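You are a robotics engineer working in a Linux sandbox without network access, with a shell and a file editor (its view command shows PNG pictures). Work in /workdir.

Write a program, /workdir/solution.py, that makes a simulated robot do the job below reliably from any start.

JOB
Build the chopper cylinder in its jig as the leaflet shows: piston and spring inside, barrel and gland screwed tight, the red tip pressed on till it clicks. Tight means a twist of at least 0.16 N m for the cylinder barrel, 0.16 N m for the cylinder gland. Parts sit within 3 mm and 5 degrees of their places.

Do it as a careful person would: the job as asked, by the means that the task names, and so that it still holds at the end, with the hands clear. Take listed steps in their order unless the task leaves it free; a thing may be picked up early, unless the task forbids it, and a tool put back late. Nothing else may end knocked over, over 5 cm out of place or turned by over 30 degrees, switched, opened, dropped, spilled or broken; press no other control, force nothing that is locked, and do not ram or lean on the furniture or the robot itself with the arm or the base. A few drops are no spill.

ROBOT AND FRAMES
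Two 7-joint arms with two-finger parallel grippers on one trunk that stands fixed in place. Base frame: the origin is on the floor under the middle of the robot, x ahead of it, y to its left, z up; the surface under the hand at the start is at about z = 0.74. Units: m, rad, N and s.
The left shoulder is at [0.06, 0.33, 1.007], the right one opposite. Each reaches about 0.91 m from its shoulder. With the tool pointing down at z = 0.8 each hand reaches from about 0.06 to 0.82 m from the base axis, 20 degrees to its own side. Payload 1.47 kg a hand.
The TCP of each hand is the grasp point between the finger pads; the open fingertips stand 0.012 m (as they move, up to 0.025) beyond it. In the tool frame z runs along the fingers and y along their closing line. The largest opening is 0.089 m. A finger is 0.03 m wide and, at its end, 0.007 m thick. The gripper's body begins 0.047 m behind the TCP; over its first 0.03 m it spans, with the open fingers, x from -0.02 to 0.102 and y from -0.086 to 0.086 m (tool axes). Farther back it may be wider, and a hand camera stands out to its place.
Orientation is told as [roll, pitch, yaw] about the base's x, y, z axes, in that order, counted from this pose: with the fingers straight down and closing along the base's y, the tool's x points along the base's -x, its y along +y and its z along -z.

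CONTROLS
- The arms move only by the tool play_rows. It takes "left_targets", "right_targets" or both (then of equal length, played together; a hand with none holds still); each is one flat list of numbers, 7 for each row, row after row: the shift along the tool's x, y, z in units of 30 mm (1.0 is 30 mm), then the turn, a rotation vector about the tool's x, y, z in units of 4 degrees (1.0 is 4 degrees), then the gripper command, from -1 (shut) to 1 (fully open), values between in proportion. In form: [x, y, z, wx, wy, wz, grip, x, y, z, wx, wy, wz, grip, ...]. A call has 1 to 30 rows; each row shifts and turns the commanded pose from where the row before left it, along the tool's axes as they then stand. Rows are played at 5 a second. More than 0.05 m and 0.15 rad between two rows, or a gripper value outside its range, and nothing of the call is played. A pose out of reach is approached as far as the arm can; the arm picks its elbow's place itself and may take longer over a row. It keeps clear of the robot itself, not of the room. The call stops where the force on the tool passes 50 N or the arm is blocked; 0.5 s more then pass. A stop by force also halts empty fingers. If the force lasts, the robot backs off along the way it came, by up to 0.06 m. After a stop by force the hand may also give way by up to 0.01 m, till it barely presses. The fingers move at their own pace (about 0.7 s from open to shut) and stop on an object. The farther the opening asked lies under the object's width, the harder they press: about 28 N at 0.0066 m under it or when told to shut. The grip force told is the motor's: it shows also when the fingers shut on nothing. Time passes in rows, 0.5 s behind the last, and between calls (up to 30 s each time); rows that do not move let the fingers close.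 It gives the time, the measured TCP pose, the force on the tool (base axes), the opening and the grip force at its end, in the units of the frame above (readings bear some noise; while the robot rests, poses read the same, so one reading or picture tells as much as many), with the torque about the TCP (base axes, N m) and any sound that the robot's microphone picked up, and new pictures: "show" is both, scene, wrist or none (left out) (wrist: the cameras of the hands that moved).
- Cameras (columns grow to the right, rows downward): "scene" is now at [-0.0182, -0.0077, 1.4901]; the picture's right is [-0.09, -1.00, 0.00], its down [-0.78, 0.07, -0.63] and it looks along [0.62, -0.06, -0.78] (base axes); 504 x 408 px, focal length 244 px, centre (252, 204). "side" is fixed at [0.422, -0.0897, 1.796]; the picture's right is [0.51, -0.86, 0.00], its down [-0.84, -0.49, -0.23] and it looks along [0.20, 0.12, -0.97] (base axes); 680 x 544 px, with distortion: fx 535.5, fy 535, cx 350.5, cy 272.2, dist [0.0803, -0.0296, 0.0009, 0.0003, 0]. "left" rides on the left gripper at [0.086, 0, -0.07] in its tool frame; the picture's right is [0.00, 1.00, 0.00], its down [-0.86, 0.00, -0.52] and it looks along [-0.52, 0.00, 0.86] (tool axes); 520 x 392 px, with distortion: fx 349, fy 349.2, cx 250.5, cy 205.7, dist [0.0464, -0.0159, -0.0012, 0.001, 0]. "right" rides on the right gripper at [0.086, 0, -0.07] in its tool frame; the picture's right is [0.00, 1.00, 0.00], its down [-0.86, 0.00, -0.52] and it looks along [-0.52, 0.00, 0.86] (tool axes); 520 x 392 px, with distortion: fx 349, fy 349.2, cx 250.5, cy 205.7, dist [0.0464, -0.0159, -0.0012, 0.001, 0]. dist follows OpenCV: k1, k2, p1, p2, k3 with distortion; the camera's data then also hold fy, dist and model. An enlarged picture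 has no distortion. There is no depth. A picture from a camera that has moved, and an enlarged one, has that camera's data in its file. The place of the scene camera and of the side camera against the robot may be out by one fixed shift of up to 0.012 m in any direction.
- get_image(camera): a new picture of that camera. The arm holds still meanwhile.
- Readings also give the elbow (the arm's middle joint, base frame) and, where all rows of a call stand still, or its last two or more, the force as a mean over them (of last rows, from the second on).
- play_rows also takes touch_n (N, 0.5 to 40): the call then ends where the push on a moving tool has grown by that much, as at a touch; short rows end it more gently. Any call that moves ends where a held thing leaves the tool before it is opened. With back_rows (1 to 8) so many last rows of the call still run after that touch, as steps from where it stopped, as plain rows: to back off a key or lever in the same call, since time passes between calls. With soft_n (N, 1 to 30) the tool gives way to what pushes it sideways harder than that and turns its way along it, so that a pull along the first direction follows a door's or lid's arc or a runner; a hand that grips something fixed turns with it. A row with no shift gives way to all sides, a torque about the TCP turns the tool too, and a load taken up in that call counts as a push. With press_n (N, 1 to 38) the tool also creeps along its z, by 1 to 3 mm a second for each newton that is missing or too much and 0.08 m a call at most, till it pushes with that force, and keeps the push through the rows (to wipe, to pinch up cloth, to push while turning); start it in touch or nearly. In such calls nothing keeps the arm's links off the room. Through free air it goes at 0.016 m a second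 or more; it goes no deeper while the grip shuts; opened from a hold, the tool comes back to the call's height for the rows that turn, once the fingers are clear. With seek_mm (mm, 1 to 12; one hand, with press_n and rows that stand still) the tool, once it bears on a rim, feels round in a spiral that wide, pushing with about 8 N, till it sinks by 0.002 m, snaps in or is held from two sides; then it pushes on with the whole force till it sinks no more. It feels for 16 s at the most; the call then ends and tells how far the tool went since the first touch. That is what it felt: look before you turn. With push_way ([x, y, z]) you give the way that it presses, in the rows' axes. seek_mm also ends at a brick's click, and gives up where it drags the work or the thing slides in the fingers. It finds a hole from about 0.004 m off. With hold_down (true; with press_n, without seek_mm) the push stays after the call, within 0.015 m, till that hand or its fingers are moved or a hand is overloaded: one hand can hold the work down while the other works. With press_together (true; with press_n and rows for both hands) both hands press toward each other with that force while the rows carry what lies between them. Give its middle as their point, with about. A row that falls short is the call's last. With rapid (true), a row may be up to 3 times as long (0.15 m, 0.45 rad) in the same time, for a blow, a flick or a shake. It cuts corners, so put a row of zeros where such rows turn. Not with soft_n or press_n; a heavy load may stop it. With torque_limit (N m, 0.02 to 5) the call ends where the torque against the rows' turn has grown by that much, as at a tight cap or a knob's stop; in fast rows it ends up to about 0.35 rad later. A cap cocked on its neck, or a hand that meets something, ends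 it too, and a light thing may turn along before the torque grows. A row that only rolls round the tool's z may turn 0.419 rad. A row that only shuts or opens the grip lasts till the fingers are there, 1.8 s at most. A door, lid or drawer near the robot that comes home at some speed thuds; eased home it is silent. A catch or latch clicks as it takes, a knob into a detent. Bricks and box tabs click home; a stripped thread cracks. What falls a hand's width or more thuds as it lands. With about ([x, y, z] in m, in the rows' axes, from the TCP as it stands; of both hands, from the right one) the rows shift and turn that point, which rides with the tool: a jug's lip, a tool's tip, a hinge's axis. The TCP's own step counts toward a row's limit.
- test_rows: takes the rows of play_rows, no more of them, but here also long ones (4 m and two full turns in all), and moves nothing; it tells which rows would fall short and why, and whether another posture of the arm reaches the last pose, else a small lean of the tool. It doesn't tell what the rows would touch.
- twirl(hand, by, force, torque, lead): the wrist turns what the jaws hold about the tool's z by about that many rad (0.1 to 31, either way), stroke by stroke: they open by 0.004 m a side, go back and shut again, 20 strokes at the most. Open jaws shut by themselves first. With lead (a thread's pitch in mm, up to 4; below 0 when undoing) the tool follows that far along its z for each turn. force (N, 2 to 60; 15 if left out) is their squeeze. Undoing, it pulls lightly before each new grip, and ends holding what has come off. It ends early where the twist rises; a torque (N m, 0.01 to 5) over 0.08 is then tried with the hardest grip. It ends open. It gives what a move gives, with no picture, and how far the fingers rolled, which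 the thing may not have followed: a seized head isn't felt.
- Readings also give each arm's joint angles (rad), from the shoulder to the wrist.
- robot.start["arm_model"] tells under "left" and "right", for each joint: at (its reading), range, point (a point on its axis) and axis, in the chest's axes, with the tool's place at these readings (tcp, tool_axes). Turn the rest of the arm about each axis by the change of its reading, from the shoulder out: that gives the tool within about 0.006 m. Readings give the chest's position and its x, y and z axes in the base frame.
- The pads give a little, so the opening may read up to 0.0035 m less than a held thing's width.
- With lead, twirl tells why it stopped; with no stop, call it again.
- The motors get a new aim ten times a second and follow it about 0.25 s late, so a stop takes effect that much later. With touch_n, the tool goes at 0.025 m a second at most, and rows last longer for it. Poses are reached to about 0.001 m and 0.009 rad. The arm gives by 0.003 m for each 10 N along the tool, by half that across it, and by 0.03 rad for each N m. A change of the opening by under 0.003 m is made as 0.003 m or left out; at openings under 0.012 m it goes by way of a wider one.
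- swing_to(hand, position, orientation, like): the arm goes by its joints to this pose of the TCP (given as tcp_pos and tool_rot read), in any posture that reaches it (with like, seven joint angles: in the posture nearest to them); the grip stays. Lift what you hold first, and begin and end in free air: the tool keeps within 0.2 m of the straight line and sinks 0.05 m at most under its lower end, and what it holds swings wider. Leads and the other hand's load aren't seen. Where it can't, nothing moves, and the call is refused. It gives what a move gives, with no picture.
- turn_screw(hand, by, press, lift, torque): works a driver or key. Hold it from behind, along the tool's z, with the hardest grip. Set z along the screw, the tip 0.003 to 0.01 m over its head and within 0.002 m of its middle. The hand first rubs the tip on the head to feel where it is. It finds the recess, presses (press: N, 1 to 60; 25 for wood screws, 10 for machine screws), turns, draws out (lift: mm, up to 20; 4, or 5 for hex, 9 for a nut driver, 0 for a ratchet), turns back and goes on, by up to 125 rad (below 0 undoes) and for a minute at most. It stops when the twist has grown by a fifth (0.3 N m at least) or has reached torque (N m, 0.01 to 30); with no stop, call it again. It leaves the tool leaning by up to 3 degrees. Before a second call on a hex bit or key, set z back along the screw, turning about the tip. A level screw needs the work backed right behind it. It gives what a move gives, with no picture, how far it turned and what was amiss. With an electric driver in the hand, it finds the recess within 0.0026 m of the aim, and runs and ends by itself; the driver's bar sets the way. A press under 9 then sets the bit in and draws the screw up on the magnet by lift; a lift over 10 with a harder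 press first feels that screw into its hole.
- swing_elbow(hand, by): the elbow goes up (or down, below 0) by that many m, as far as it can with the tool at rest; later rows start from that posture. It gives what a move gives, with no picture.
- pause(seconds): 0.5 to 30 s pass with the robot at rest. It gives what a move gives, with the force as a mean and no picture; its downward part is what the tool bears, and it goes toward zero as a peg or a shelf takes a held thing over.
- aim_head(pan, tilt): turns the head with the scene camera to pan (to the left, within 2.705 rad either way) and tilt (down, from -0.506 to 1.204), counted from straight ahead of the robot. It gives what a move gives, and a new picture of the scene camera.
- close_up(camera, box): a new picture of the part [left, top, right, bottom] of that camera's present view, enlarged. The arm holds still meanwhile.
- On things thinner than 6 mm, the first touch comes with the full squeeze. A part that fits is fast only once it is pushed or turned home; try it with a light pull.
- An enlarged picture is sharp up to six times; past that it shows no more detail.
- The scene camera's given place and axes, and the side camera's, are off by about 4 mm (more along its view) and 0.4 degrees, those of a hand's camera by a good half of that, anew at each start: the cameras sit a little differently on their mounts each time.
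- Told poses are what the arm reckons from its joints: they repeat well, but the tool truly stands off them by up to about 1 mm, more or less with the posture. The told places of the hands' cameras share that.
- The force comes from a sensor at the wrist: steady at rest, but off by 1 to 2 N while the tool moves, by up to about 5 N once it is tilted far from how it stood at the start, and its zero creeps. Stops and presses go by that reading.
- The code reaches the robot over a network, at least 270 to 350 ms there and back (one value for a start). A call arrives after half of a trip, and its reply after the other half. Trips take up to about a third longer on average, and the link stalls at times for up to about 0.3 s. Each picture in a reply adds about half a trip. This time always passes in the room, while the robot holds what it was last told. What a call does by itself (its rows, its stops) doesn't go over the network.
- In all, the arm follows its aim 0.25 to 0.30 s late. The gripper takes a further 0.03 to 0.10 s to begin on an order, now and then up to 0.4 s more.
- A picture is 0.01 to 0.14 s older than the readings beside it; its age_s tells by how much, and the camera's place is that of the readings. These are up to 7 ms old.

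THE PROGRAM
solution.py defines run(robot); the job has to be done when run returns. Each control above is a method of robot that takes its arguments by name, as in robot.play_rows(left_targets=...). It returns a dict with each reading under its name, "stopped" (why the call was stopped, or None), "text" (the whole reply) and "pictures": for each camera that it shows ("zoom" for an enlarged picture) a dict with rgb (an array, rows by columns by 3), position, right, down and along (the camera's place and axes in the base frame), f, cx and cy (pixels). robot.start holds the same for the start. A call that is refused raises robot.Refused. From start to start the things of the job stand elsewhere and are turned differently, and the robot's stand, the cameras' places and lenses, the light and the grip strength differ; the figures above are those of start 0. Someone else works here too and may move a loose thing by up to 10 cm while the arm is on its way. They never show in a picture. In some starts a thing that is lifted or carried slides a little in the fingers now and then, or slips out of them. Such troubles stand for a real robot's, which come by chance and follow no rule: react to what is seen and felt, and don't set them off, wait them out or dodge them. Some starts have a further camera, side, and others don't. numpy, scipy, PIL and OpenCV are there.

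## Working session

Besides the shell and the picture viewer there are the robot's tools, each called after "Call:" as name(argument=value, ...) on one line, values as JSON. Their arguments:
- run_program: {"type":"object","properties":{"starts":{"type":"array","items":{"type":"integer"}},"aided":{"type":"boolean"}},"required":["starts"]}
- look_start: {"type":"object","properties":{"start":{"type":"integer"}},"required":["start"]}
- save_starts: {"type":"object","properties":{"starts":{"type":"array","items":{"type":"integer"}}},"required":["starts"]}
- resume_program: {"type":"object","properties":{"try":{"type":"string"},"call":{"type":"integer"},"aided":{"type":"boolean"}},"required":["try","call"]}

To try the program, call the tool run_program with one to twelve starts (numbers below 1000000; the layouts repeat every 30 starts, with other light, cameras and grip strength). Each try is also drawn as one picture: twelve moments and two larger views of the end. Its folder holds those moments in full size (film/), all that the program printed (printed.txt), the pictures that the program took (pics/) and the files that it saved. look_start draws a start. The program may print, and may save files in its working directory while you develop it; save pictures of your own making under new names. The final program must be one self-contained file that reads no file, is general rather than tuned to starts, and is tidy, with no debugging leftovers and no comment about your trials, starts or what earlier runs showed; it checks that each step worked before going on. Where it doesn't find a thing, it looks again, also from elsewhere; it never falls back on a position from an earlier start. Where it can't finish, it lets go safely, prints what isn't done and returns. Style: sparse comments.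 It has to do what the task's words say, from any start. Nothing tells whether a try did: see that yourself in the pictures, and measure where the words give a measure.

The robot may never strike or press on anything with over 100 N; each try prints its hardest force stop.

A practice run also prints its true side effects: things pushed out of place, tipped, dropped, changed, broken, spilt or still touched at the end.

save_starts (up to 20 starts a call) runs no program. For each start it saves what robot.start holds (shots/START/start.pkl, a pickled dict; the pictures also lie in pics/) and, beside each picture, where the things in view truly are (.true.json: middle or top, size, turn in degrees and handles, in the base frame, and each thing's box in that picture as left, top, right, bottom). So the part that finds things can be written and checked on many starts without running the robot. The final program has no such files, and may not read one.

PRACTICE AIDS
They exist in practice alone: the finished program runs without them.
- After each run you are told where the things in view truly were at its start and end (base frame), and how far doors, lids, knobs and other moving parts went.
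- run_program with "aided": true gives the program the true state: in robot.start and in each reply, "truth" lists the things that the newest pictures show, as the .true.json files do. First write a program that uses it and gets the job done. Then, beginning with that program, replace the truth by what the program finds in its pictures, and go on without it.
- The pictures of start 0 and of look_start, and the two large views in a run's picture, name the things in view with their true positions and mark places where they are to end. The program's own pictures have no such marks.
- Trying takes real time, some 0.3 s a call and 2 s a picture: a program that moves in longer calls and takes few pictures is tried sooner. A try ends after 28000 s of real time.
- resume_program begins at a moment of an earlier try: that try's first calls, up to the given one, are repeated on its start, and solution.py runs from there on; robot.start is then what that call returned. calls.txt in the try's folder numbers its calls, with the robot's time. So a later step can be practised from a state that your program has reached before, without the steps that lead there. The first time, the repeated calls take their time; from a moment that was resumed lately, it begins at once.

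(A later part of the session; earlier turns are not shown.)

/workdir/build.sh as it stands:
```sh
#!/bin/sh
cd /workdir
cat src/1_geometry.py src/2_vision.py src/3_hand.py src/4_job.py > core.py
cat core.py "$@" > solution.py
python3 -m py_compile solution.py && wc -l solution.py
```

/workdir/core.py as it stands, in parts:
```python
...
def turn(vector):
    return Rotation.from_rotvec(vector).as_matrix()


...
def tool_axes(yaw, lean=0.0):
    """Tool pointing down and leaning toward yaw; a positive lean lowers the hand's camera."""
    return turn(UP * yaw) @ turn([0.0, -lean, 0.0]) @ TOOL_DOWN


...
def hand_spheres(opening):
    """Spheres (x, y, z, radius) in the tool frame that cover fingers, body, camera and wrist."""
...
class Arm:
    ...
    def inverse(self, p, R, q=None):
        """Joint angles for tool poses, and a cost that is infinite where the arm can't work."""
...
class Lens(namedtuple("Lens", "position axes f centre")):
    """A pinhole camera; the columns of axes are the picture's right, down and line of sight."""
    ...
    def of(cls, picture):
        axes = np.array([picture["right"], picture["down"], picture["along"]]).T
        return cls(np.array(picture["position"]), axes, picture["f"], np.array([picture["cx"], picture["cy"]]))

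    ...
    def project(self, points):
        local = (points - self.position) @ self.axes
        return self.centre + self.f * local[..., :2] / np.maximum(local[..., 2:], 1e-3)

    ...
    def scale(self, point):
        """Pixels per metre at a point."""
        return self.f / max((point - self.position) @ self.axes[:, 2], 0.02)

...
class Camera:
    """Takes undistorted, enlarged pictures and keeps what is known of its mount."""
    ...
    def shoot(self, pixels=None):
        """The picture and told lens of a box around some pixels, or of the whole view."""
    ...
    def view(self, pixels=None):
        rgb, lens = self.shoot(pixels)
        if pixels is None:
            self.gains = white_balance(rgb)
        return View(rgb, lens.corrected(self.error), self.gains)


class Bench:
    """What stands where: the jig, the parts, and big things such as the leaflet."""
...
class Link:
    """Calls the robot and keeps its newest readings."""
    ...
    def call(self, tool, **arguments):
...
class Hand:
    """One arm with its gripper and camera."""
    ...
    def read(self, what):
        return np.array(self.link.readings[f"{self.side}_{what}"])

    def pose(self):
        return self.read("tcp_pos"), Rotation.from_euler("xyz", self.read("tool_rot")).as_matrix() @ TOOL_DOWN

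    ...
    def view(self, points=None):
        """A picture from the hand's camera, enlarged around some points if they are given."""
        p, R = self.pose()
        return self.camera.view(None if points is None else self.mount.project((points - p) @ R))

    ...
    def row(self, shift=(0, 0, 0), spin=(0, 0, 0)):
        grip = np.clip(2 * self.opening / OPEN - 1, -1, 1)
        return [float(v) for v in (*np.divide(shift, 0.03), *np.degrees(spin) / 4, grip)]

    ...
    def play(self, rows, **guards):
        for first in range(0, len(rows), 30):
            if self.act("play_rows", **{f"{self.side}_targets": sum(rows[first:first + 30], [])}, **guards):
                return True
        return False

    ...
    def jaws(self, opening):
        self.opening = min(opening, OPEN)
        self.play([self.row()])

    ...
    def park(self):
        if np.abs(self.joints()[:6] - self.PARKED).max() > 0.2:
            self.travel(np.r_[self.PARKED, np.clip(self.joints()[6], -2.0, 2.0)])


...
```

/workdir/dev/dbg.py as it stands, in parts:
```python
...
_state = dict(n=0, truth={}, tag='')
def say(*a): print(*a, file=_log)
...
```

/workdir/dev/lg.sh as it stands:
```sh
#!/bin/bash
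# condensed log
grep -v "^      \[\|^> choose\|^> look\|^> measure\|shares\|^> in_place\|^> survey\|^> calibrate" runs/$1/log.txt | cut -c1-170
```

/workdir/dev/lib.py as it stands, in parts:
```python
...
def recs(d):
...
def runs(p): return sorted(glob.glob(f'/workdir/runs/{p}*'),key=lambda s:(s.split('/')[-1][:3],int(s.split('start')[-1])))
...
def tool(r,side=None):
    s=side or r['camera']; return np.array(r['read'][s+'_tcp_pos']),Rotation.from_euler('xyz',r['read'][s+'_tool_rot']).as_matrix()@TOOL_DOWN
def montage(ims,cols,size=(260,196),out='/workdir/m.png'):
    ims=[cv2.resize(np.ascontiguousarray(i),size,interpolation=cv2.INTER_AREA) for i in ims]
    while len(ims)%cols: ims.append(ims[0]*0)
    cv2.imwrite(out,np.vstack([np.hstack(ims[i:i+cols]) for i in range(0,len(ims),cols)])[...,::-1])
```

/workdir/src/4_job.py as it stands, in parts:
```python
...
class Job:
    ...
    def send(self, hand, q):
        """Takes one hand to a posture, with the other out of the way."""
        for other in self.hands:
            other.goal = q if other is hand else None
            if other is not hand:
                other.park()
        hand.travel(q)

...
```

Call:
run_program(starts=[0,1,2,3,5,6,7,9], aided=true)

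```text
start 0: the program ran to its end; ended at 169 s after 106 calls; force stops 0; side effects: none; picture: runs/022_start0/film.png
truly, at the start (base frame, m): piston with rod middle [0.643, 0.183, 0.792], turned 67.0 degrees; return spring middle [0.579, -0.18, 0.758], turned 35.0 degrees; cylinder barrel middle [0.494, 0.024, 0.76], turned -179.0 degrees; cylinder gland middle [0.667, -0.228, 0.753], turned -167.0 degrees; rod tip middle [0.572, -0.119, 0.749], turned 23.0 degrees; cylinder foot middle [0.624, 0.05, 0.768], turned -90.0 degrees
truly, at the end (base frame, m): piston with rod middle [0.643, 0.183, 0.792], turned 67.0 degrees; return spring middle [0.579, -0.18, 0.758], turned 35.0 degrees; cylinder barrel middle [0.577, 0.024, 0.778], turned 18.0 degrees; cylinder gland middle [0.667, -0.228, 0.753], turned -167.0 degrees; rod tip middle [0.572, -0.119, 0.749], turned 23.0 degrees
Trying again: the barrel slipped out of the fingers.
Trying again: the barrel is out of reach.
Trying again: the barrel is out of reach.
Trying again: the barrel is out of reach.
Trying again: the barrel is out of reach.
Trying again: the barrel is out of reach.
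Trying again: the barrel is out of reach.
Stopped: the barrel is out of reach. Not done: barrel, piston, spring, gland, tip.

start 1: the program ran to its end; ended at 1189 s after 514 calls; force stops 0; side effects: none; picture: runs/022_start1/film.png
truly, at the start (base frame, m): piston with rod middle [0.54, 0.318, 0.792], turned -147.0 degrees; return spring middle [0.522, 0.096, 0.758], turned -89.0 degrees; cylinder barrel middle [0.721, 0.212, 0.76], turned -52.0 degrees; cylinder gland middle [0.724, -0.06, 0.753], turned 8.0 degrees; rod tip middle [0.613, -0.089, 0.749], turned -11.0 degrees; cylinder foot middle [0.623, 0.1, 0.768], turned -90.0 degrees
truly, at the end (base frame, m): piston with rod middle [0.63, 0.1, 0.836], turned 141.0 degrees; return spring middle [0.63, 0.1, 0.816], turned -99.0 degrees; cylinder barrel middle [0.63, 0.1, 0.809], turned 140.0 degrees; cylinder gland middle [0.63, 0.1, 0.849], turned 105.0 degrees; rod tip middle [0.63, 0.1, 0.886], turned 30.0 degrees
Trying again: the barrel slipped out of the fingers.
Trying again: the barrel does not take the thread.
Trying again: the piston slipped out of the fingers.
Trying again: the spring slipped out of the fingers.
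Trying again: the gland slipped out of the fingers.
Trying again: the tip slipped out of the fingers.
The cylinder is built.

start 2: the program ran to its end; ended at 1037 s after 519 calls; force stops 0; side effects: none; picture: runs/022_start2/film.png
truly, at the start (base frame, m): piston with rod middle [0.673, 0.071, 0.792], turned 33.0 degrees; return spring middle [0.695, -0.296, 0.758], turned -95.0 degrees; cylinder barrel middle [0.57, -0.005, 0.76], turned 168.0 degrees; cylinder gland middle [0.763, -0.287, 0.753], turned -124.0 degrees; rod tip middle [0.803, 0.034, 0.749], turned -35.0 degrees
truly, at the end (base frame, m): piston with rod middle [0.679, -0.05, 0.836], turned -136.0 degrees; return spring middle [0.678, -0.051, 0.816], turned 61.0 degrees; cylinder barrel middle [0.68, -0.05, 0.809], turned -161.0 degrees; cylinder gland middle [0.68, -0.05, 0.849], turned -87.0 degrees; rod tip middle [0.679, -0.05, 0.886], turned -166.0 degrees
Trying again: the piston slipped out of the fingers.
Trying again: the barrel slipped out of the fingers.
Trying again: the spring slipped out of the fingers.
Trying again: the gland slipped out of the fingers.
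Trying again: the tip slipped out of the fingers.
Trying again: the tip is out of reach.
Trying again: the hand met something on its way.
Trying again: the hand met something on its way.
Trying again: the tip is out of reach.
Trying again: the hand met something on its way.
Trying again: the hand met something on its way.
The cylinder is built.

start 3: the program ran to its end; ended at 877 s after 405 calls; force stops 0; side effects: none; picture: runs/022_start3/film.png
truly, at the start (base frame, m): piston with rod middle [0.622, 0.267, 0.792], turned -60.0 degrees; return spring middle [0.72, 0.325, 0.758], turned -44.0 degrees; cylinder barrel middle [0.76, 0.175, 0.76], turned -171.0 degrees; cylinder gland middle [0.635, -0.031, 0.753], turned 127.0 degrees; rod tip middle [0.657, -0.145, 0.749], turned 28.0 degrees
truly, at the end (base frame, m): piston with rod middle [0.63, 0.15, 0.836], turned -20.0 degrees; return spring middle [0.63, 0.15, 0.816], turned -86.0 degrees; cylinder barrel middle [0.63, 0.15, 0.809], turned -178.0 degrees; cylinder gland middle [0.63, 0.15, 0.849], turned 139.0 degrees; rod tip middle [0.63, 0.15, 0.886], turned -32.0 degrees
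Trying again: the barrel slipped out of the fingers.
Trying again: the piston slipped out of the fingers.
Trying again: the spring slipped out of the fingers.
Trying again: the gland slipped out of the fingers.
Trying again: the tip slipped out of the fingers.
The cylinder is built.

start 5: the program ran to its end; ended at 983 s after 452 calls; force stops 0; side effects: none; picture: runs/022_start5/film.png
truly, at the start (base frame, m): piston with rod middle [0.521, -0.061, 0.792], turned 32.0 degrees; return spring middle [0.64, -0.003, 0.758], turned -152.0 degrees; cylinder barrel middle [0.549, 0.328, 0.76], turned -54.0 degrees; cylinder gland middle [0.589, 0.222, 0.753], turned -2.0 degrees; rod tip middle [0.702, -0.112, 0.749], turned -149.0 degrees; cylinder foot middle [0.674, 0.1, 0.768], turned -90.0 degrees
truly, at the end (base frame, m): piston with rod middle [0.68, 0.099, 0.836], turned 29.0 degrees; return spring middle [0.678, 0.099, 0.816], turned -18.0 degrees; cylinder barrel middle [0.68, 0.1, 0.809], turned 75.0 degrees; cylinder gland middle [0.68, 0.1, 0.849], turned 44.0 degrees; rod tip middle [0.68, 0.099, 0.886], turned 16.0 degrees
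Trying again: the barrel slipped out of the fingers.
Trying again: the barrel slipped out of the fingers.
Trying again: the piston slipped out of the fingers.
Trying again: the spring slipped out of the fingers.
Trying again: the gland slipped out of the fingers.
Trying again: the tip slipped out of the fingers.
The cylinder is built.

start 6: the program ran to its end; ended at 891 s after 414 calls; force stops 1, the hardest at 50 N; side effects: none; picture: runs/022_start6/film.png
truly, at the start (base frame, m): piston with rod middle [0.505, 0.075, 0.792], turned 47.0 degrees; return spring middle [0.596, 0.229, 0.758], turned -76.0 degrees; cylinder barrel middle [0.519, 0.01, 0.76], turned 8.0 degrees; cylinder gland middle [0.611, 0.157, 0.753], turned 173.0 degrees; rod tip middle [0.652, -0.049, 0.749], turned 133.0 degrees; cylinder foot middle [0.624, 0.05, 0.768], turned -90.0 degrees; leaflet middle [0.834, -0.029, 0.873], turned -82.0 degrees
truly, at the end (base frame, m): piston with rod middle [0.631, 0.05, 0.836], turned 38.0 degrees; return spring middle [0.63, 0.049, 0.816], turned 32.0 degrees; cylinder barrel middle [0.63, 0.05, 0.809], turned -149.0 degrees; cylinder gland middle [0.63, 0.05, 0.849], turned 86.0 degrees; rod tip middle [0.631, 0.05, 0.887], turned -15.0 degrees
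Trying again: the barrel slipped out of the fingers.
Trying again: the piston slipped out of the fingers.
Trying again: the spring slipped out of the fingers.
Trying again: the gland slipped out of the fingers.
Trying again: the tip slipped out of the fingers.
The cylinder is built.

start 7: the program ran to its end; ended at 943 s after 433 calls; force stops 0; side effects: none; picture: runs/022_start7/film.png
truly, at the start (base frame, m): piston with rod middle [0.654, 0.331, 0.792], turned 171.0 degrees; return spring middle [0.673, 0.218, 0.758], turned -173.0 degrees; cylinder barrel middle [0.582, 0.095, 0.76], turned 59.0 degrees; cylinder gland middle [0.708, -0.186, 0.753], turned 172.0 degrees; rod tip middle [0.719, -0.029, 0.749], turned -180.0 degrees; cylinder foot middle [0.674, 0.1, 0.768], turned -90.0 degrees
truly, at the end (base frame, m): piston with rod middle [0.68, 0.099, 0.836], turned 129.0 degrees; return spring middle [0.679, 0.098, 0.816], turned 133.0 degrees; cylinder barrel middle [0.68, 0.1, 0.809], turned 163.0 degrees; cylinder gland middle [0.68, 0.1, 0.849], turned 65.0 degrees; rod tip middle [0.68, 0.099, 0.886], turned -105.0 degrees
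Trying again: the barrel slipped out of the fingers.
Trying again: the piston slipped out of the fingers.
Trying again: the spring slipped out of the fingers.
Trying again: the gland slipped out of the fingers.
Trying again: the tip slipped out of the fingers.
The cylinder is built.

start 9: the program ran to its end; ended at 688 s after 385 calls; force stops 0; side effects: none; picture: runs/022_start9/film.png
truly, at the start (base frame, m): piston with rod middle [0.5, 0.047, 0.792], turned 127.0 degrees; return spring middle [0.722, -0.003, 0.758], turned -125.0 degrees; cylinder barrel middle [0.688, 0.19, 0.76], turned -114.0 degrees; cylinder gland middle [0.712, -0.121, 0.753], turned 44.0 degrees; rod tip middle [0.736, 0.1, 0.749], turned -124.0 degrees; cylinder foot middle [0.623, 0.05, 0.768], turned -90.0 degrees
truly, at the end (base frame, m): piston with rod middle [0.631, 0.05, 0.836], turned 138.0 degrees; return spring middle [0.822, -0.13, 0.754], turned -177.0 degrees; cylinder barrel middle [0.63, 0.05, 0.809], turned 54.0 degrees; cylinder gland middle [0.791, -0.166, 0.753], turned -72.0 degrees; rod tip middle [0.736, 0.1, 0.749], turned -124.0 degrees
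Trying again: the barrel slipped out of the fingers.
Trying again: the piston slipped out of the fingers.
Trying again: the spring slipped out of the fingers.
Trying again: the gland slipped out of the fingers.
Trying again: the spring is out of reach.
Trying again: the spring is nowhere to be seen.
Trying again: the spring is nowhere to be seen.
Trying again: the spring is nowhere to be seen.
Trying again: the spring is nowhere to be seen.
Stopped: the spring is nowhere to be seen. Not done: spring, gland, tip.
```

```bash
cd /workdir && dev/lg.sh 022_start9 | grep -v "^> let_go\|^< in_place" | sed -n '/HARNESS drops spring/,$p' | head -50; dev/lg.sh 022_start2 | grep -v "^> let_go\|^< in_place" | sed -n '/HARNESS drops tip/,$p' | head -70; cd dev; cat > t3.py <<'EOF'
exec(open('lib.py').read())
ims=[]
for n,sel in (('022_start0',None),('022_start9',None),('022_start2',None)):
    R=[r for r in recs(runs(n)[0]) if r['tag'].startswith(('look','survey'))]
    if n=='022_start0': S=[r for r in R if r['tag'].startswith('look')][1:3]+R[-4:-2]
    if n=='022_start9': S=[r for r in R if r['tag'].startswith('look') and 'spring' in r['T'] and r['T']['spring']['centre'][0]>0.79][:3]+[r for r in R if r['camera']=='scene'][-4:-3]
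    if n=='022_start2': S=[r for r in R if r['tag'].endswith('tip')][1:9:2]
    print(n,[r['n'] for r in S]); ims+=[r['rgb'] for r in S]
montage(ims,4,size=(390,294))
EOF
python3 t3.py
```

```text
HARNESS drops spring
> pick spring
< choose_grip spring (0.4s) left yaw 165.0 lean -7.0 q [ 0.5   0.76 -0.01  1.16 -0.02  1.11  0.24]
< look left spring (0.1s) False true [0.772, -0.129, 0.754] tilt 90 yaw -145.0 err_mm [-82.  133.2   4. ] axis [0. 0. 1.]
> search spring
< survey  (0.6s) ['spring', 'gland', 'tip'][0.6308 0.049  0.784 ][ 0. -1.  0.]
    gland true [0.712, -0.121, 0.753] tilt 0 yaw 44.0 err_mm [-0.3 -2.9 -0.2] axis [0. 0. 1.]
    tip true [0.736, 0.1, 0.749] tilt 0 yaw -124.0 err_mm [ 0.8 -0.1  0. ] axis [0. 0. 1.]
    barrel true [0.63, 0.05, 0.809] tilt 0 yaw 54.0 err_mm [ 0.8 -1.   0. ] axis [0. 0. 1.]
    piston true [0.631, 0.05, 0.836] tilt 0 yaw 138.0 err_mm [-0.2 -1.   0. ] axis [0. 0. 1.]
    spring true [0.772, -0.129, 0.754] tilt 90 yaw -145.0 err_mm [ 0.3 -3.7  0. ] axis [-0.57  0.82  0.  ]
< choose_grip spring (0.2s) None
> make_room spring
< choose_grip spring (0.2s) right yaw 305.0 lean 30.0 q [ 0.62  0.98 -0.2   0.89 -0.38  1.25 -1.55]
< choose_grip gland (0.6s) right yaw 195.0 lean -7.0 q [ 0.31  0.65 -0.    1.37 -0.01  1.    0.05]
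> pick gland
> inspect gland
< look right gland (0.1s) True true [0.712, -0.121, 0.753] tilt 0 yaw 44.0 err_mm [ 0.7 -0.6 -0.2] axis [0. 0. 1.]
< measure right gland (0.1s) True true [0.712, -0.121, 0.753] tilt 0 yaw 44.0 err_mm [ 0.8 -0.7 -0.2] axis [0. 0. 1.]
< inspect gland (0.3s) True true [0.712, -0.121, 0.753] tilt 0 yaw 44.0 err_mm [ 0.8 -0.7 -0.2] axis [0. 0. 1.]
< choose_grip gland (0.6s) right yaw 210.0 lean -14.0 q [ 0.26  0.52  0.03  1.62  0.06  0.76 -0.28]
< look right gland (0.1s) True true [0.712, -0.121, 0.753] tilt 0 yaw 44.0 err_mm [ 0.8 -0.7 -0.2] axis [0. 0. 1.]
< measure right gland (0.1s) True true [0.712, -0.121, 0.753] tilt 0 yaw 44.0 err_mm [ 1.3 -0.6 -0.2] axis [0. 0. 1.]
HARNESS drops gland
! make_room: the gland slipped out of the fingers
! pick: the gland slipped out of the fingers
> pick spring
< choose_grip spring (0.3s) right yaw 305.0 lean 30.0 q [ 0.62  1.   -0.2   0.86 -0.37  1.27 -1.55]
< look right spring (0.4s) True true [0.822, -0.13, 0.754] tilt 90 yaw -177.0 err_mm [-1.  -0.4  0. ] axis [-0.14  0.99 -0.  ]
< choose_grip spring (0.2s) None
> make_room spring
< choose_grip spring (0.2s) None
> shove spring
! shove: the spring is out of reach
! make_room: the spring is out of reach
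! pick: the spring is out of reach
> pick spring
> search spring
< survey  (0.5s) ['gland', 'tip'][0.6308 0.049  0.784 ][ 0. -1.  0.]
    tip true [0.736, 0.1, 0.749] tilt 0 yaw -124.0 err_mm [ 0.8 -0.1  0. ] axis [0. 0. 1.]
    barrel true [0.63, 0.05, 0.809] tilt 0 yaw 54.0 err_mm [ 0.8 -1.   0. ] axis [0. 0. 1.]
    piston true [0.631, 0.05, 0.836] tilt 0 yaw 138.0 err_mm [-0.2 -1.   0. ] axis [0. 0. 1.]
    gland true [0.791, -0.166, 0.753] tilt 0 yaw -72.0 err_mm [-0.1 -3.3 -0.2] axis [0. 0. 1.]
< look right spring (0.0s) False 
< look right spring (0.0s) False 
< look right spring (0.1s) False 
< look left spring (0.0s) False 
< look right spring (0.1s) False 
< look right spring (0.1s) False 
< look right spring (0.1s) False 
HARNESS drops tip
> pick tip
> inspect tip
< look right tip (0.1s) True true [0.784, -0.043, 0.749] tilt 0 yaw -135.0 err_mm [-0.3 -0.9  0. ] axis [0. 0. 1.]
< look right tip (0.0s) True true [0.784, -0.043, 0.749] tilt 0 yaw -135.0 err_mm [-0.2 -0.8  0. ] axis [0. 0. 1.]
< measure right tip (0.1s) True true [0.784, -0.043, 0.749] tilt 0 yaw -135.0 err_mm [-0.1 -1.   0. ] axis [0. 0. 1.]
< inspect tip (0.3s) True true [0.784, -0.043, 0.749] tilt 0 yaw -135.0 err_mm [-0.1 -1.   0. ] axis [0. 0. 1.]
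< choose_grip tip (0.2s) None
> make_room tip
> shove tip
! shove: the tip is out of reach
! make_room: the tip is out of reach
! pick: the tip is out of reach
> pick tip
> search tip
< survey  (0.2s) [][ 0.6793 -0.0511  0.784 ][ 0. -1.  0.]
    barrel true [0.68, -0.05, 0.809] tilt 0 yaw -161.0 err_mm [-0.7 -1.1  0. ] axis [0. 0. 1.]
    piston true [0.68, -0.05, 0.836] tilt 0 yaw -135.0 err_mm [-0.7 -1.1  0. ] axis [0. 0. 1.]
    spring true [0.679, -0.051, 0.816] tilt 180 yaw 61.0 err_mm [ 0.3 -0.1  0. ] axis [0. 0. 1.]
    gland true [0.68, -0.05, 0.849] tilt 0 yaw -87.0 err_mm [-0.7 -1.1 -0.2] axis [0. 0. 1.]
< look right tip (0.0s) False 
< look right tip (0.0s) False 
< look right tip (0.0s) False 
< look right tip (0.0s) False 
< look right tip (0.0s) False 
< look right tip (0.0s) False 
< look right tip (0.1s) True true [0.784, -0.043, 0.749] tilt 0 yaw -135.0 err_mm [ 0.4 -1.3  0. ] axis [0. 0. 1.]
> inspect tip
< look right tip (0.0s) True true [0.784, -0.043, 0.749] tilt 0 yaw -135.0 err_mm [-0.2 -0.9  0. ] axis [0. 0. 1.]
< measure right tip (0.1s) True true [0.784, -0.043, 0.749] tilt 0 yaw -135.0 err_mm [-0.2 -1.   0. ] axis [0. 0. 1.]
< inspect tip (0.2s) True true [0.784, -0.043, 0.749] tilt 0 yaw -135.0 err_mm [-0.2 -1.   0. ] axis [0. 0. 1.]
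< choose_grip tip (0.2s) right yaw 195.0 lean -14.0 q [ 0.4   0.9  -0.01  0.99 -0.02  1.01  0.14]
< look right tip (0.1s) True true [0.784, -0.043, 0.749] tilt 0 yaw -135.0 err_mm [-0.2 -1.   0. ] axis [0. 0. 1.]
< measure right tip (0.1s) True true [0.784, -0.043, 0.749] tilt 0 yaw -135.0 err_mm [ 0.1 -0.5  0. ] axis [0. 0. 1.]
! pick: the hand met something on its way
> pick tip
> inspect tip
< look right tip (0.1s) True true [0.784, -0.043, 0.749] tilt 0 yaw -135.0 err_mm [ 0.1 -0.5  0. ] axis [0. 0. 1.]
< measure right tip (0.1s) True true [0.784, -0.043, 0.749] tilt 0 yaw -135.0 err_mm [-0.2 -0.9  0. ] axis [0. 0. 1.]
< inspect tip (0.2s) True true [0.784, -0.043, 0.749] tilt 0 yaw -135.0 err_mm [-0.2 -0.9  0. ] axis [0. 0. 1.]
< choose_grip tip (0.2s) right yaw 195.0 lean -14.0 q [ 0.4   0.9  -0.01  0.99 -0.02  1.01  0.14]
< look right tip (0.0s) True true [0.784, -0.043, 0.749] tilt 0 yaw -135.0 err_mm [-0.2 -0.9  0. ] axis [0. 0. 1.]
< measure right tip (0.1s) True true [0.784, -0.043, 0.749] tilt 0 yaw -135.0 err_mm [ 0.2 -0.3  0. ] axis [0. 0. 1.]
! pick: the hand met something on its way
> pick tip
> inspect tip
< look right tip (0.1s) True true [0.784, -0.043, 0.749] tilt 0 yaw -135.0 err_mm [ 0.2 -0.3  0. ] axis [0. 0. 1.]
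< measure right tip (0.1s) True true [0.784, -0.043, 0.749] tilt 0 yaw -135.0 err_mm [-0.2 -0.8  0. ] axis [0. 0. 1.]
< inspect tip (0.2s) True true [0.784, -0.043, 0.749] tilt 0 yaw -135.0 err_mm [-0.2 -0.8  0. ] axis [0. 0. 1.]
< choose_grip tip (0.2s) None
> make_room tip
> shove tip
! shove: the tip is out of reach
! make_room: the tip is out of reach
! pick: the tip is out of reach
> pick tip
> search tip
< survey  (0.2s) [][ 0.6793 -0.0511  0.784 ][ 0. -1.  0.]
    barrel true [0.68, -0.05, 0.809] tilt 0 yaw -161.0 err_mm [-0.7 -1.1  0. ] axis [0. 0. 1.]
    piston true [0.68, -0.05, 0.836] tilt 0 yaw -135.0 err_mm [-0.7 -1.1  0. ] axis [0. 0. 1.]
    spring true [0.679, -0.051, 0.816] tilt 180 yaw 61.0 err_mm [ 0.3 -0.1  0. ] axis [0. 0. 1.]
    gland true [0.68, -0.05, 0.849] tilt 0 yaw -87.0 err_mm [-0.7 -1.1 -0.2] axis [0. 0. 1.]
< look right tip (0.0s) False 
< look right tip (0.0s) False 
< look right tip (0.0s) False 
< look right tip (0.0s) False 
< look right tip (0.0s) False 
< look right tip (0.0s) False 
< look right tip (0.0s) False 
< look right tip (0.0s) False 
022_start0 [52, 103, 104]
022_start9 [209, 221, 223, 356]
022_start2 [361, 377, 381, 385]
```

View /workdir/m.png

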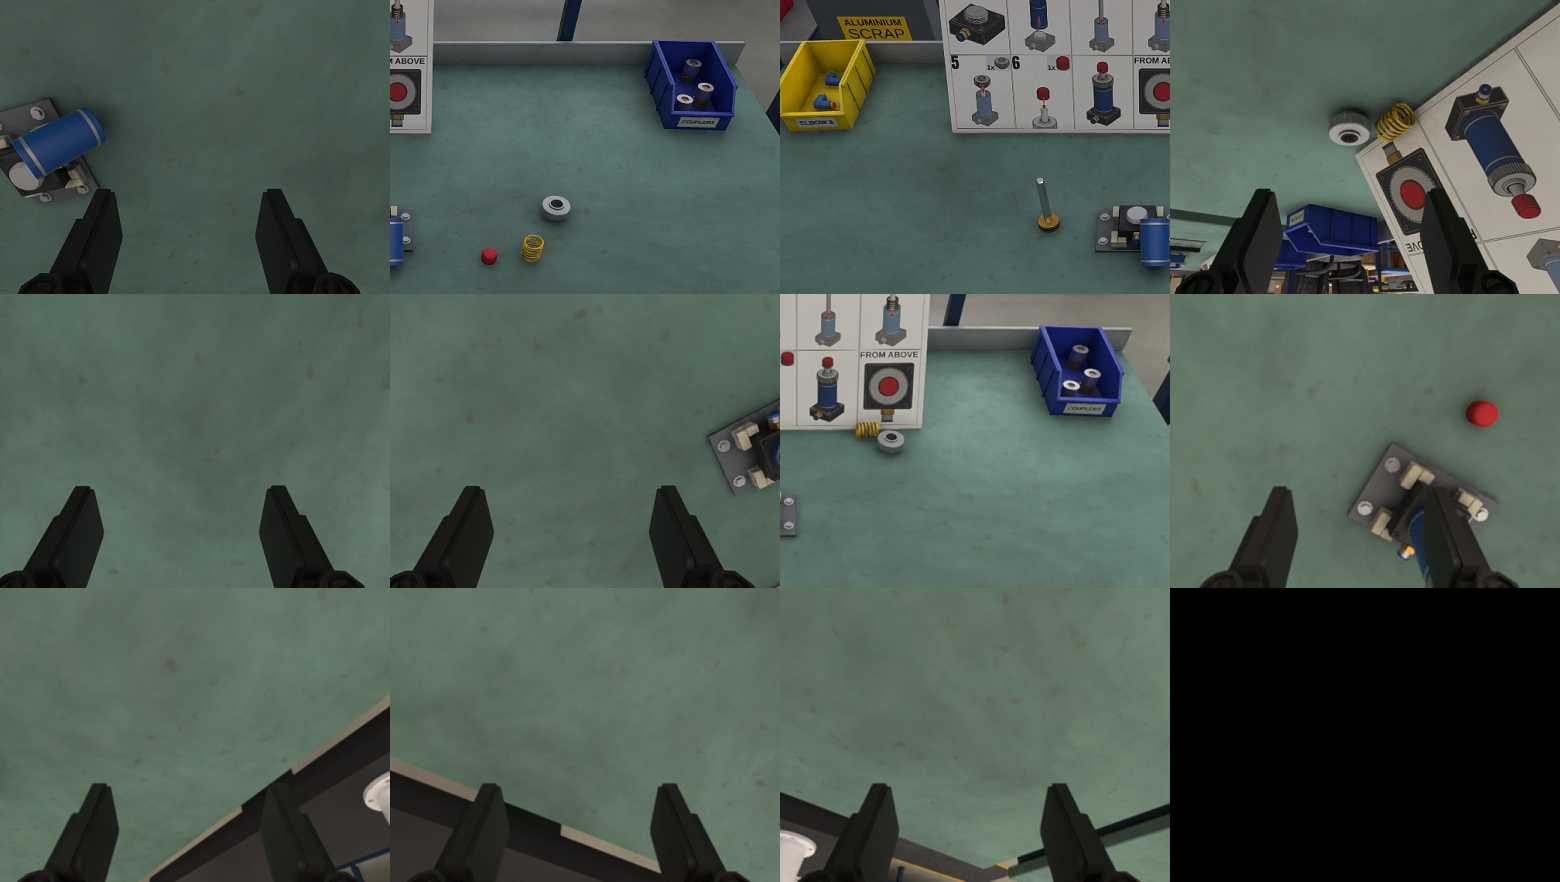

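```bash
cd /workdir && grep -n -B9 "^! pick: the hand met" runs/022_start2/log.txt | cut -c1-260 | grep -v "^.*>" | head -50; sed -n '/HARNESS drops tip/,$p' runs/022_start2/log.txt | grep "choose_grip.*yaw\|^!\|insert" | cut -c1-150; ls runs/022_start2/film
```

```text
668-      [397] picture right look right tip
669-< look right tip (0.1s) True true [0.784, -0.043, 0.749] tilt 0 yaw -135.0 err_mm [-0.2 -1.   0. ] axis [0. 0. 1.]
670-      [398] 842.5 play_ r n=1  p=[0.7515, -0.0531, 0.8909] F=[-0.2, -0.5, 0.5] Tz=0.03 w=0.038 
671-      [399] 847.2 play_ r n=4 {'touch_n': 5} p=[0.7738, -0.0471, 0.7949] F=[-0.8, -0.8, 0.7] Tz=0.02 w=0.038 
673-      [400] picture right measure right tip
674-< measure right tip (0.1s) True true [0.784, -0.043, 0.749] tilt 0 yaw -135.0 err_mm [ 0.1 -0.5  0. ] axis [0. 0. 1.]
675-      [401] 849.1 play_ r n=1 {'touch_n': 5} p=[0.7747, -0.0459, 0.7925] F=[0.0, -0.5, 0.7] Tz=0.01 w=0.038 stopped in row 1 (right hand): the force on the tool changed by as much as was asked; the commanded pose now lies on the row's line, as far along as
676:! pick: the hand met something on its way
--
700-      [411] picture right look right tip
701-< look right tip (0.0s) True true [0.784, -0.043, 0.749] tilt 0 yaw -135.0 err_mm [-0.2 -0.9  0. ] axis [0. 0. 1.]
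702-      [412] 866.6 play_ r n=1  p=[0.7519, -0.0527, 0.8905] F=[-0.3, -0.2, 0.5] Tz=0.0 w=0.038 
703-      [413] 871.4 play_ r n=4 {'touch_n': 5} p=[0.7737, -0.0466, 0.7963] F=[-0.4, -0.5, 0.6] Tz=0.02 w=0.038 
705-      [414] picture right measure right tip
706-< measure right tip (0.1s) True true [0.784, -0.043, 0.749] tilt 0 yaw -135.0 err_mm [ 0.2 -0.3  0. ] axis [0. 0. 1.]
707-      [415] 873.3 play_ r n=1 {'touch_n': 5} p=[0.7746, -0.0457, 0.7922] F=[-1.0, -0.6, 0.9] Tz=0.03 w=0.038 stopped in row 1 (right hand): the force on the tool changed by as much as was asked; the commanded pose now lies on the row's line, as far along a
708:! pick: the hand met something on its way
--
809-      [458] picture right look right tip
810-< look right tip (0.0s) True true [0.784, -0.043, 0.749] tilt 0 yaw -135.0 err_mm [-0.2 -1.2  0. ] axis [0. 0. 1.]
811-      [459] 930.1 play_ r n=1  p=[0.7511, -0.0529, 0.8908] F=[-0.5, -0.2, 0.4] Tz=0.01 w=0.038 
812-      [460] 935.0 play_ r n=4 {'touch_n': 5} p=[0.7744, -0.0465, 0.7961] F=[-0.3, -0.4, 0.5] Tz=0.02 w=0.038 
814-      [461] picture right measure right tip
815-< measure right tip (0.1s) True true [0.784, -0.043, 0.749] tilt 0 yaw -135.0 err_mm [ 0.4 -0.4  0. ] axis [0. 0. 1.]
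816-      [462] 936.8 play_ r n=1 {'touch_n': 5} p=[0.7743, -0.047, 0.7922] F=[-0.9, -0.8, 1.2] Tz=0.03 w=0.038 stopped in row 1 (right hand): the force on the tool changed by as much as was asked; the commanded pose now lies on the row's line, as far along as
817:! pick: the hand met something on its way
--
841-      [472] picture right look right tip
842-< look right tip (0.1s) True true [0.784, -0.043, 0.749] tilt 0 yaw -135.0 err_mm [-0.1 -1.2  0. ] axis [0. 0. 1.]
843-      [473] 954.2 play_ r n=1  p=[0.7516, -0.053, 0.8906] F=[-0.5, -0.3, 0.7] Tz=0.02 w=0.038 
844-      [474] 959.0 play_ r n=4 {'touch_n': 5} p=[0.7737, -0.0471, 0.7955] F=[0.0, -0.2, 0.6] Tz=0.02 w=0.038 
846-      [475] picture right measure right tip
847-< measure right tip (0.1s) True true [0.784, -0.043, 0.749] tilt 0 yaw -135.0 err_mm [ 0.2 -0.3  0. ] axis [0. 0. 1.]
848-      [476] 960.8 play_ r n=1 {'touch_n': 5} p=[0.7753, -0.0464, 0.7923] F=[-0.5, 0.0, 0.4] Tz=0.0 w=0.038 stopped in row 1 (right hand): the force on the tool changed by as much as was asked; the commanded pose now lies on the row's line, as far along as 
849:! pick: the hand met something on its way
! shove: the tip is out of reach
! make_room: the tip is out of reach
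! pick: the tip is out of reach
< choose_grip tip (0.2s) right yaw 195.0 lean -14.0 q [ 0.4   0.9  -0.01  0.99 -0.02  1.01  0.14]
! pick: the hand met something on its way
< choose_grip tip (0.2s) right yaw 195.0 lean -14.0 q [ 0.4   0.9  -0.01  0.99 -0.02  1.01  0.14]
! pick: the hand met something on its way
! shove: the tip is out of reach
! make_room: the tip is out of reach
! pick: the tip is out of reach
< choose_grip tip (0.2s) right yaw 195.0 lean -14.0 q [ 0.4   0.9  -0.01  0.99 -0.02  1.01  0.14]
! pick: the hand met something on its way
< choose_grip tip (0.2s) right yaw 195.0 lean -14.0 q [ 0.4   0.9  -0.01  0.99 -0.02  1.01  0.14]
! pick: the hand met something on its way
< choose_grip tip (0.3s) right yaw 255.0 lean -28.0 q [ 0.08  0.91  0.19  1.03  0.34  1.02 -1.28]
> insert right
< insert right (0.0s) True
00_0s.png
01_36s.png
02_80s.png
03_121s.png
04_171s.png
05_240s.png
06_341s.png
07_481s.png
08_661s.png
09_778s.png
10_898s.png
11_1037s.png
```

```bash
cd /workdir && cat > dev/r2.py <<'EOF'
def run(robot):
    st = pickle.load(open('/workdir/runs/022_start2/start.pkl', 'rb'))
    robot.start = {**st, **robot.start, 'pictures': st['pictures']}
    link = Link(robot); now = dict(link.readings); link.readings = dict(st)
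    job = Job.__new__(Job); job.link, job.bench = link, Bench(); job.hands = [Hand(link, job.bench, s) for s in ('left', 'right')]
    link.readings = now; _state['job'] = job
    hand = job.hands[1]; hand.opening = 0.038
    r = link.call('aim_head', pan=-0.05, tilt=0.8)
    lens = Lens.of(r['pictures']['scene'])
    job.scene = Camera(link, 'scene')
    job.scene.shoot(lens.project(np.array([[0.62, 0.1, 0.74], [0.9, -0.2, 0.95]])))
    say(hand.read('contact_force'), hand.read('torque'), hand.pose())
    for i in range(6):
        p, R = hand.pose()
        hand.play([hand.row((0, 0, 0.001))] + [hand.row()] * 2)
        say(hand.read('contact_force'), hand.read('torque'), hand.pose()[0])
        if np.linalg.norm(hand.read('contact_force')) > 8: break
    say('R', hand.pose()[1])
    hand.view()
    job.scene.shoot(lens.project(np.array([[0.62, 0.1, 0.74], [0.9, -0.2, 0.95]])))
EOF
./build.sh dev/dbg.py dev/r2.py; sed -n 398,403p runs/022_start2/calls.txt | cut -c1-150
```

```text
1452 solution.py
398 842.5 s play_rows
399 847.2 s play_rows
400 847.5 s close_up
401 849.1 s play_rows
402 850.4 s play_rows
403 857.1 s play_rows
```

Call:
resume_program(try="runs/022_start2", call=400, aided=true)

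```text
start 2: the program ran to its end; ended at 839 s after 10 calls; force stops 0; side effects: none; picture: runs/023_start2/film.png
truly, at the start (base frame, m): piston with rod middle [0.673, 0.071, 0.792], turned 33.0 degrees; return spring middle [0.695, -0.296, 0.758], turned -95.0 degrees; cylinder barrel middle [0.57, -0.005, 0.76], turned 168.0 degrees; cylinder gland middle [0.763, -0.287, 0.753], turned -124.0 degrees; rod tip middle [0.803, 0.034, 0.749], turned -35.0 degrees
truly, at the end (base frame, m): piston with rod middle [0.68, -0.05, 0.836], turned 105.0 degrees; return spring middle [0.636, -0.268, 0.758], turned -101.0 degrees; cylinder barrel middle [0.68, -0.05, 0.809], turned -152.0 degrees; cylinder gland middle [0.883, 0.021, 0.757], turned -75.0 degrees; rod tip middle [0.792, -0.11, 0.749], turned 33.0 degrees; cylinder foot middle [0.674, -0.05, 0.768], turned -91.0 degrees; leaflet middle [1.005, -0.131, 0.873], turned -86.0 degrees
```

```bash
cd /workdir && cut -c1-200 runs/023_start2/log.txt; cd dev; cat > t3.py <<'EOF'
exec(open('lib.py').read())
R=recs(runs('023_start2')[0]); ims=[r['rgb'] for r in R]
A=[r for r in recs(runs('022_start2')[0]) if r['n'] in (397,400)]
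for r in A: print(r['T'].keys(), [ (t['name'],t['centre'],t.get('size'),t['yaw'],t['tilt']) for t in r['truth'] if 'leaf' in t['name']])
ims+=[r['rgb'] for r in A]+[cv2.imread('/workdir/runs/022_start2/film/10_898s.png')[...,::-1]]
montage(ims,3,size=(520,400))
EOF
python3 t3.py
```

```text
      [2] picture scene 
[-0.3 -0.6  0.4] [ 0.1  -0.01  0.02] (array([ 0.7737, -0.0472,  0.7953]), array([[ 0.9388,  0.2581,  0.2282],
       [ 0.2503, -0.9661,  0.0629],
       [ 0.2367, -0.0019, -0.9716]]))
      [3] 830.3 play_ r n=3  p=[0.7738, -0.0471, 0.7942] F=[0.0, -0.9, 0.6] Tz=0.03 w=0.0384 
[ 0.  -0.9  0.6] [0.14 0.04 0.03] [ 0.7738 -0.0471  0.7942]
      [4] 831.8 play_ r n=3  p=[0.774, -0.0469, 0.7932] F=[0.1, -0.7, 0.5] Tz=0.02 w=0.0384 
[ 0.1 -0.7  0.5] [0.1  0.05 0.02] [ 0.774  -0.0469  0.7932]
      [5] 833.2 play_ r n=3  p=[0.7747, -0.0459, 0.7923] F=[-0.3, -0.6, 0.5] Tz=0.02 w=0.0384 
[-0.3 -0.6  0.5] [ 0.09 -0.01  0.02] [ 0.7747 -0.0459  0.7923]
      [6] 834.7 play_ r n=3  p=[0.7746, -0.0463, 0.7912] F=[-0.6, -0.2, 0.9] Tz=0.01 w=0.0384 
[-0.6 -0.2  0.9] [ 0.03 -0.03  0.01] [ 0.7746 -0.0463  0.7912]
      [7] 836.1 play_ r n=3  p=[0.7746, -0.0462, 0.7903] F=[-0.3, -0.5, 0.4] Tz=0.02 w=0.0384 
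[-0.3 -0.5  0.4] [ 0.08 -0.01  0.02] [ 0.7746 -0.0462  0.7903]
      [8] 837.6 play_ r n=3  p=[0.7758, -0.0461, 0.7894] F=[-0.5, -0.5, 0.6] Tz=0.02 w=0.0384 
[-0.5 -0.5  0.6] [ 0.07 -0.04  0.02] [ 0.7758 -0.0461  0.7894]
R [[ 0.9388  0.2581  0.2282]
 [ 0.2503 -0.9661  0.0629]
 [ 0.2367 -0.0019 -0.9716]]
      [9] picture right 
      [10] picture scene 
dict_keys(['barrel', 'piston', 'spring', 'gland', 'tip', 'foot']) [('leaflet', [1.004, -0.131, 0.873], [0.42, 0.193, 0.265], -86.0, 0)]
dict_keys(['barrel', 'piston', 'spring', 'gland', 'tip', 'foot']) [('leaflet', [1.004, -0.131, 0.873], [0.42, 0.193, 0.265], -86.0, 0)]
```

View /workdir/m.png

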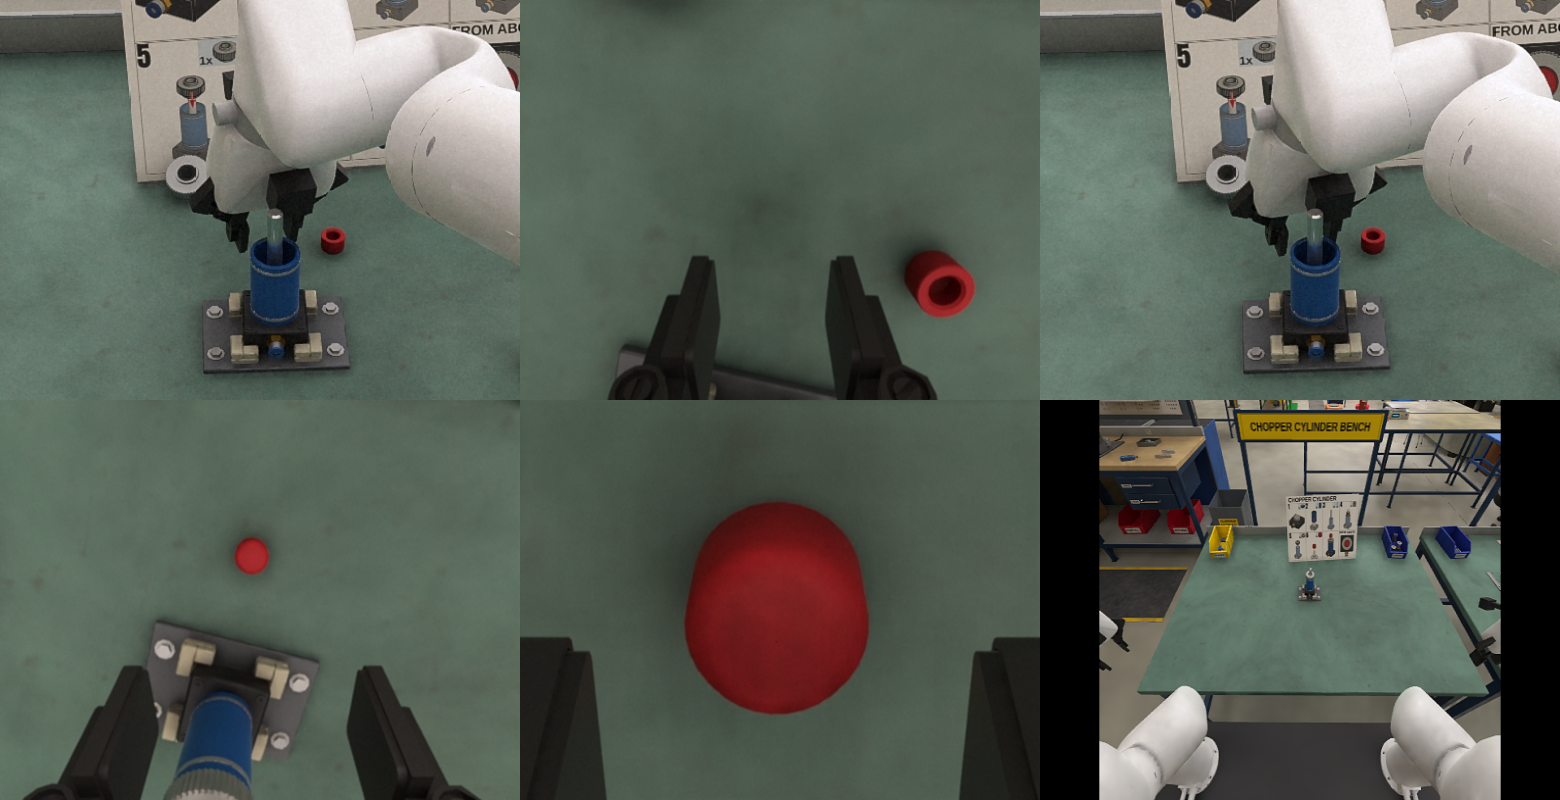

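```bash
cd /workdir && cat > dev/r3.py <<'EOF'
def run(robot):
    job = Job(robot); _state['job'] = job
    for h in job.hands: h.park()
    r = job.link.call('aim_head', pan=0.0, tilt=0.7); lens = Lens.of(r['pictures']['scene'])
    for hand in job.hands:
        hand.jaws(0.04)
        for yaw, lean in ((90, 0), (270, 0), (180, -0.9), (180, 0.0), (0, 0.9)):
            R = tool_axes(np.radians(yaw), lean); p = np.array([0.55, 0.0, 1.0]) if lean else np.array([0.5, 0.0, 1.0])
            if yaw in (90, 270): R = turn([0, -0.6, 0]) @ R
            q, c = hand.arm.inverse(p[None], R[None])
            if not np.isfinite(c[0]): say('no', yaw, lean); continue
            try:
                job.send(hand, q[0])
            except Trouble as e:
                say(e); continue
            _state['tag'] = hand.side
            job.scene.shoot(lens.project(p + hand_spheres(0.08)[:-2, :3] * 1.2 @ R.T))
EOF
./build.sh dev/dbg.py dev/r3.py
```

```text
1449 solution.py
```

Call:
run_program(starts=[0], aided=true)

```text
start 0: the program ran to its end; ended at 56 s after 26 calls; force stops 0; side effects: none; picture: runs/024_start0/film.png
truly, at the start (base frame, m): piston with rod middle [0.643, 0.183, 0.792], turned 67.0 degrees; return spring middle [0.579, -0.18, 0.758], turned 35.0 degrees; cylinder barrel middle [0.494, 0.024, 0.76], turned -179.0 degrees; cylinder gland middle [0.667, -0.228, 0.753], turned -167.0 degrees; rod tip middle [0.572, -0.119, 0.749], turned 23.0 degrees; cylinder foot middle [0.624, 0.05, 0.768], turned -90.0 degrees
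truly, at the end (base frame, m): piston with rod middle [0.643, 0.183, 0.792], turned 67.0 degrees; return spring middle [0.579, -0.18, 0.758], turned 35.0 degrees; cylinder barrel middle [0.494, 0.024, 0.76], turned -179.0 degrees; cylinder gland middle [0.667, -0.228, 0.753], turned -167.0 degrees; rod tip middle [0.572, -0.119, 0.749], turned 23.0 degrees; cylinder foot middle [0.624, 0.05, 0.768], turned -90.0 degrees
```

```bash
cd /workdir/dev; grep "^no\|refused" ../runs/024_start0/log.txt; cat > t4.py <<'EOF'
exec(open('lib.py').read())
ims=[]
for r in recs(runs('024_start0')[0]):
    p,R=tool(r,r['tag']); im=cv2.convertScaleAbs(r['rgb'],alpha=1.3); L=r['lens']._replace(position=r['lens'].position+np.array([float(v) for v in sys.argv[1:4]]))
    for x,y,z,rad in hand_spheres(0.04):
        c=p+R@[x,y,z]
        cv2.circle(im,tuple(L.project(c).astype(int).tolist()),int(rad*L.scale(c)),(255,0,255),1)
    ims.append(im)
montage(ims,4,size=(480,390))
EOF
python3 t4.py 0 0 0
```

```text
(no output)
```

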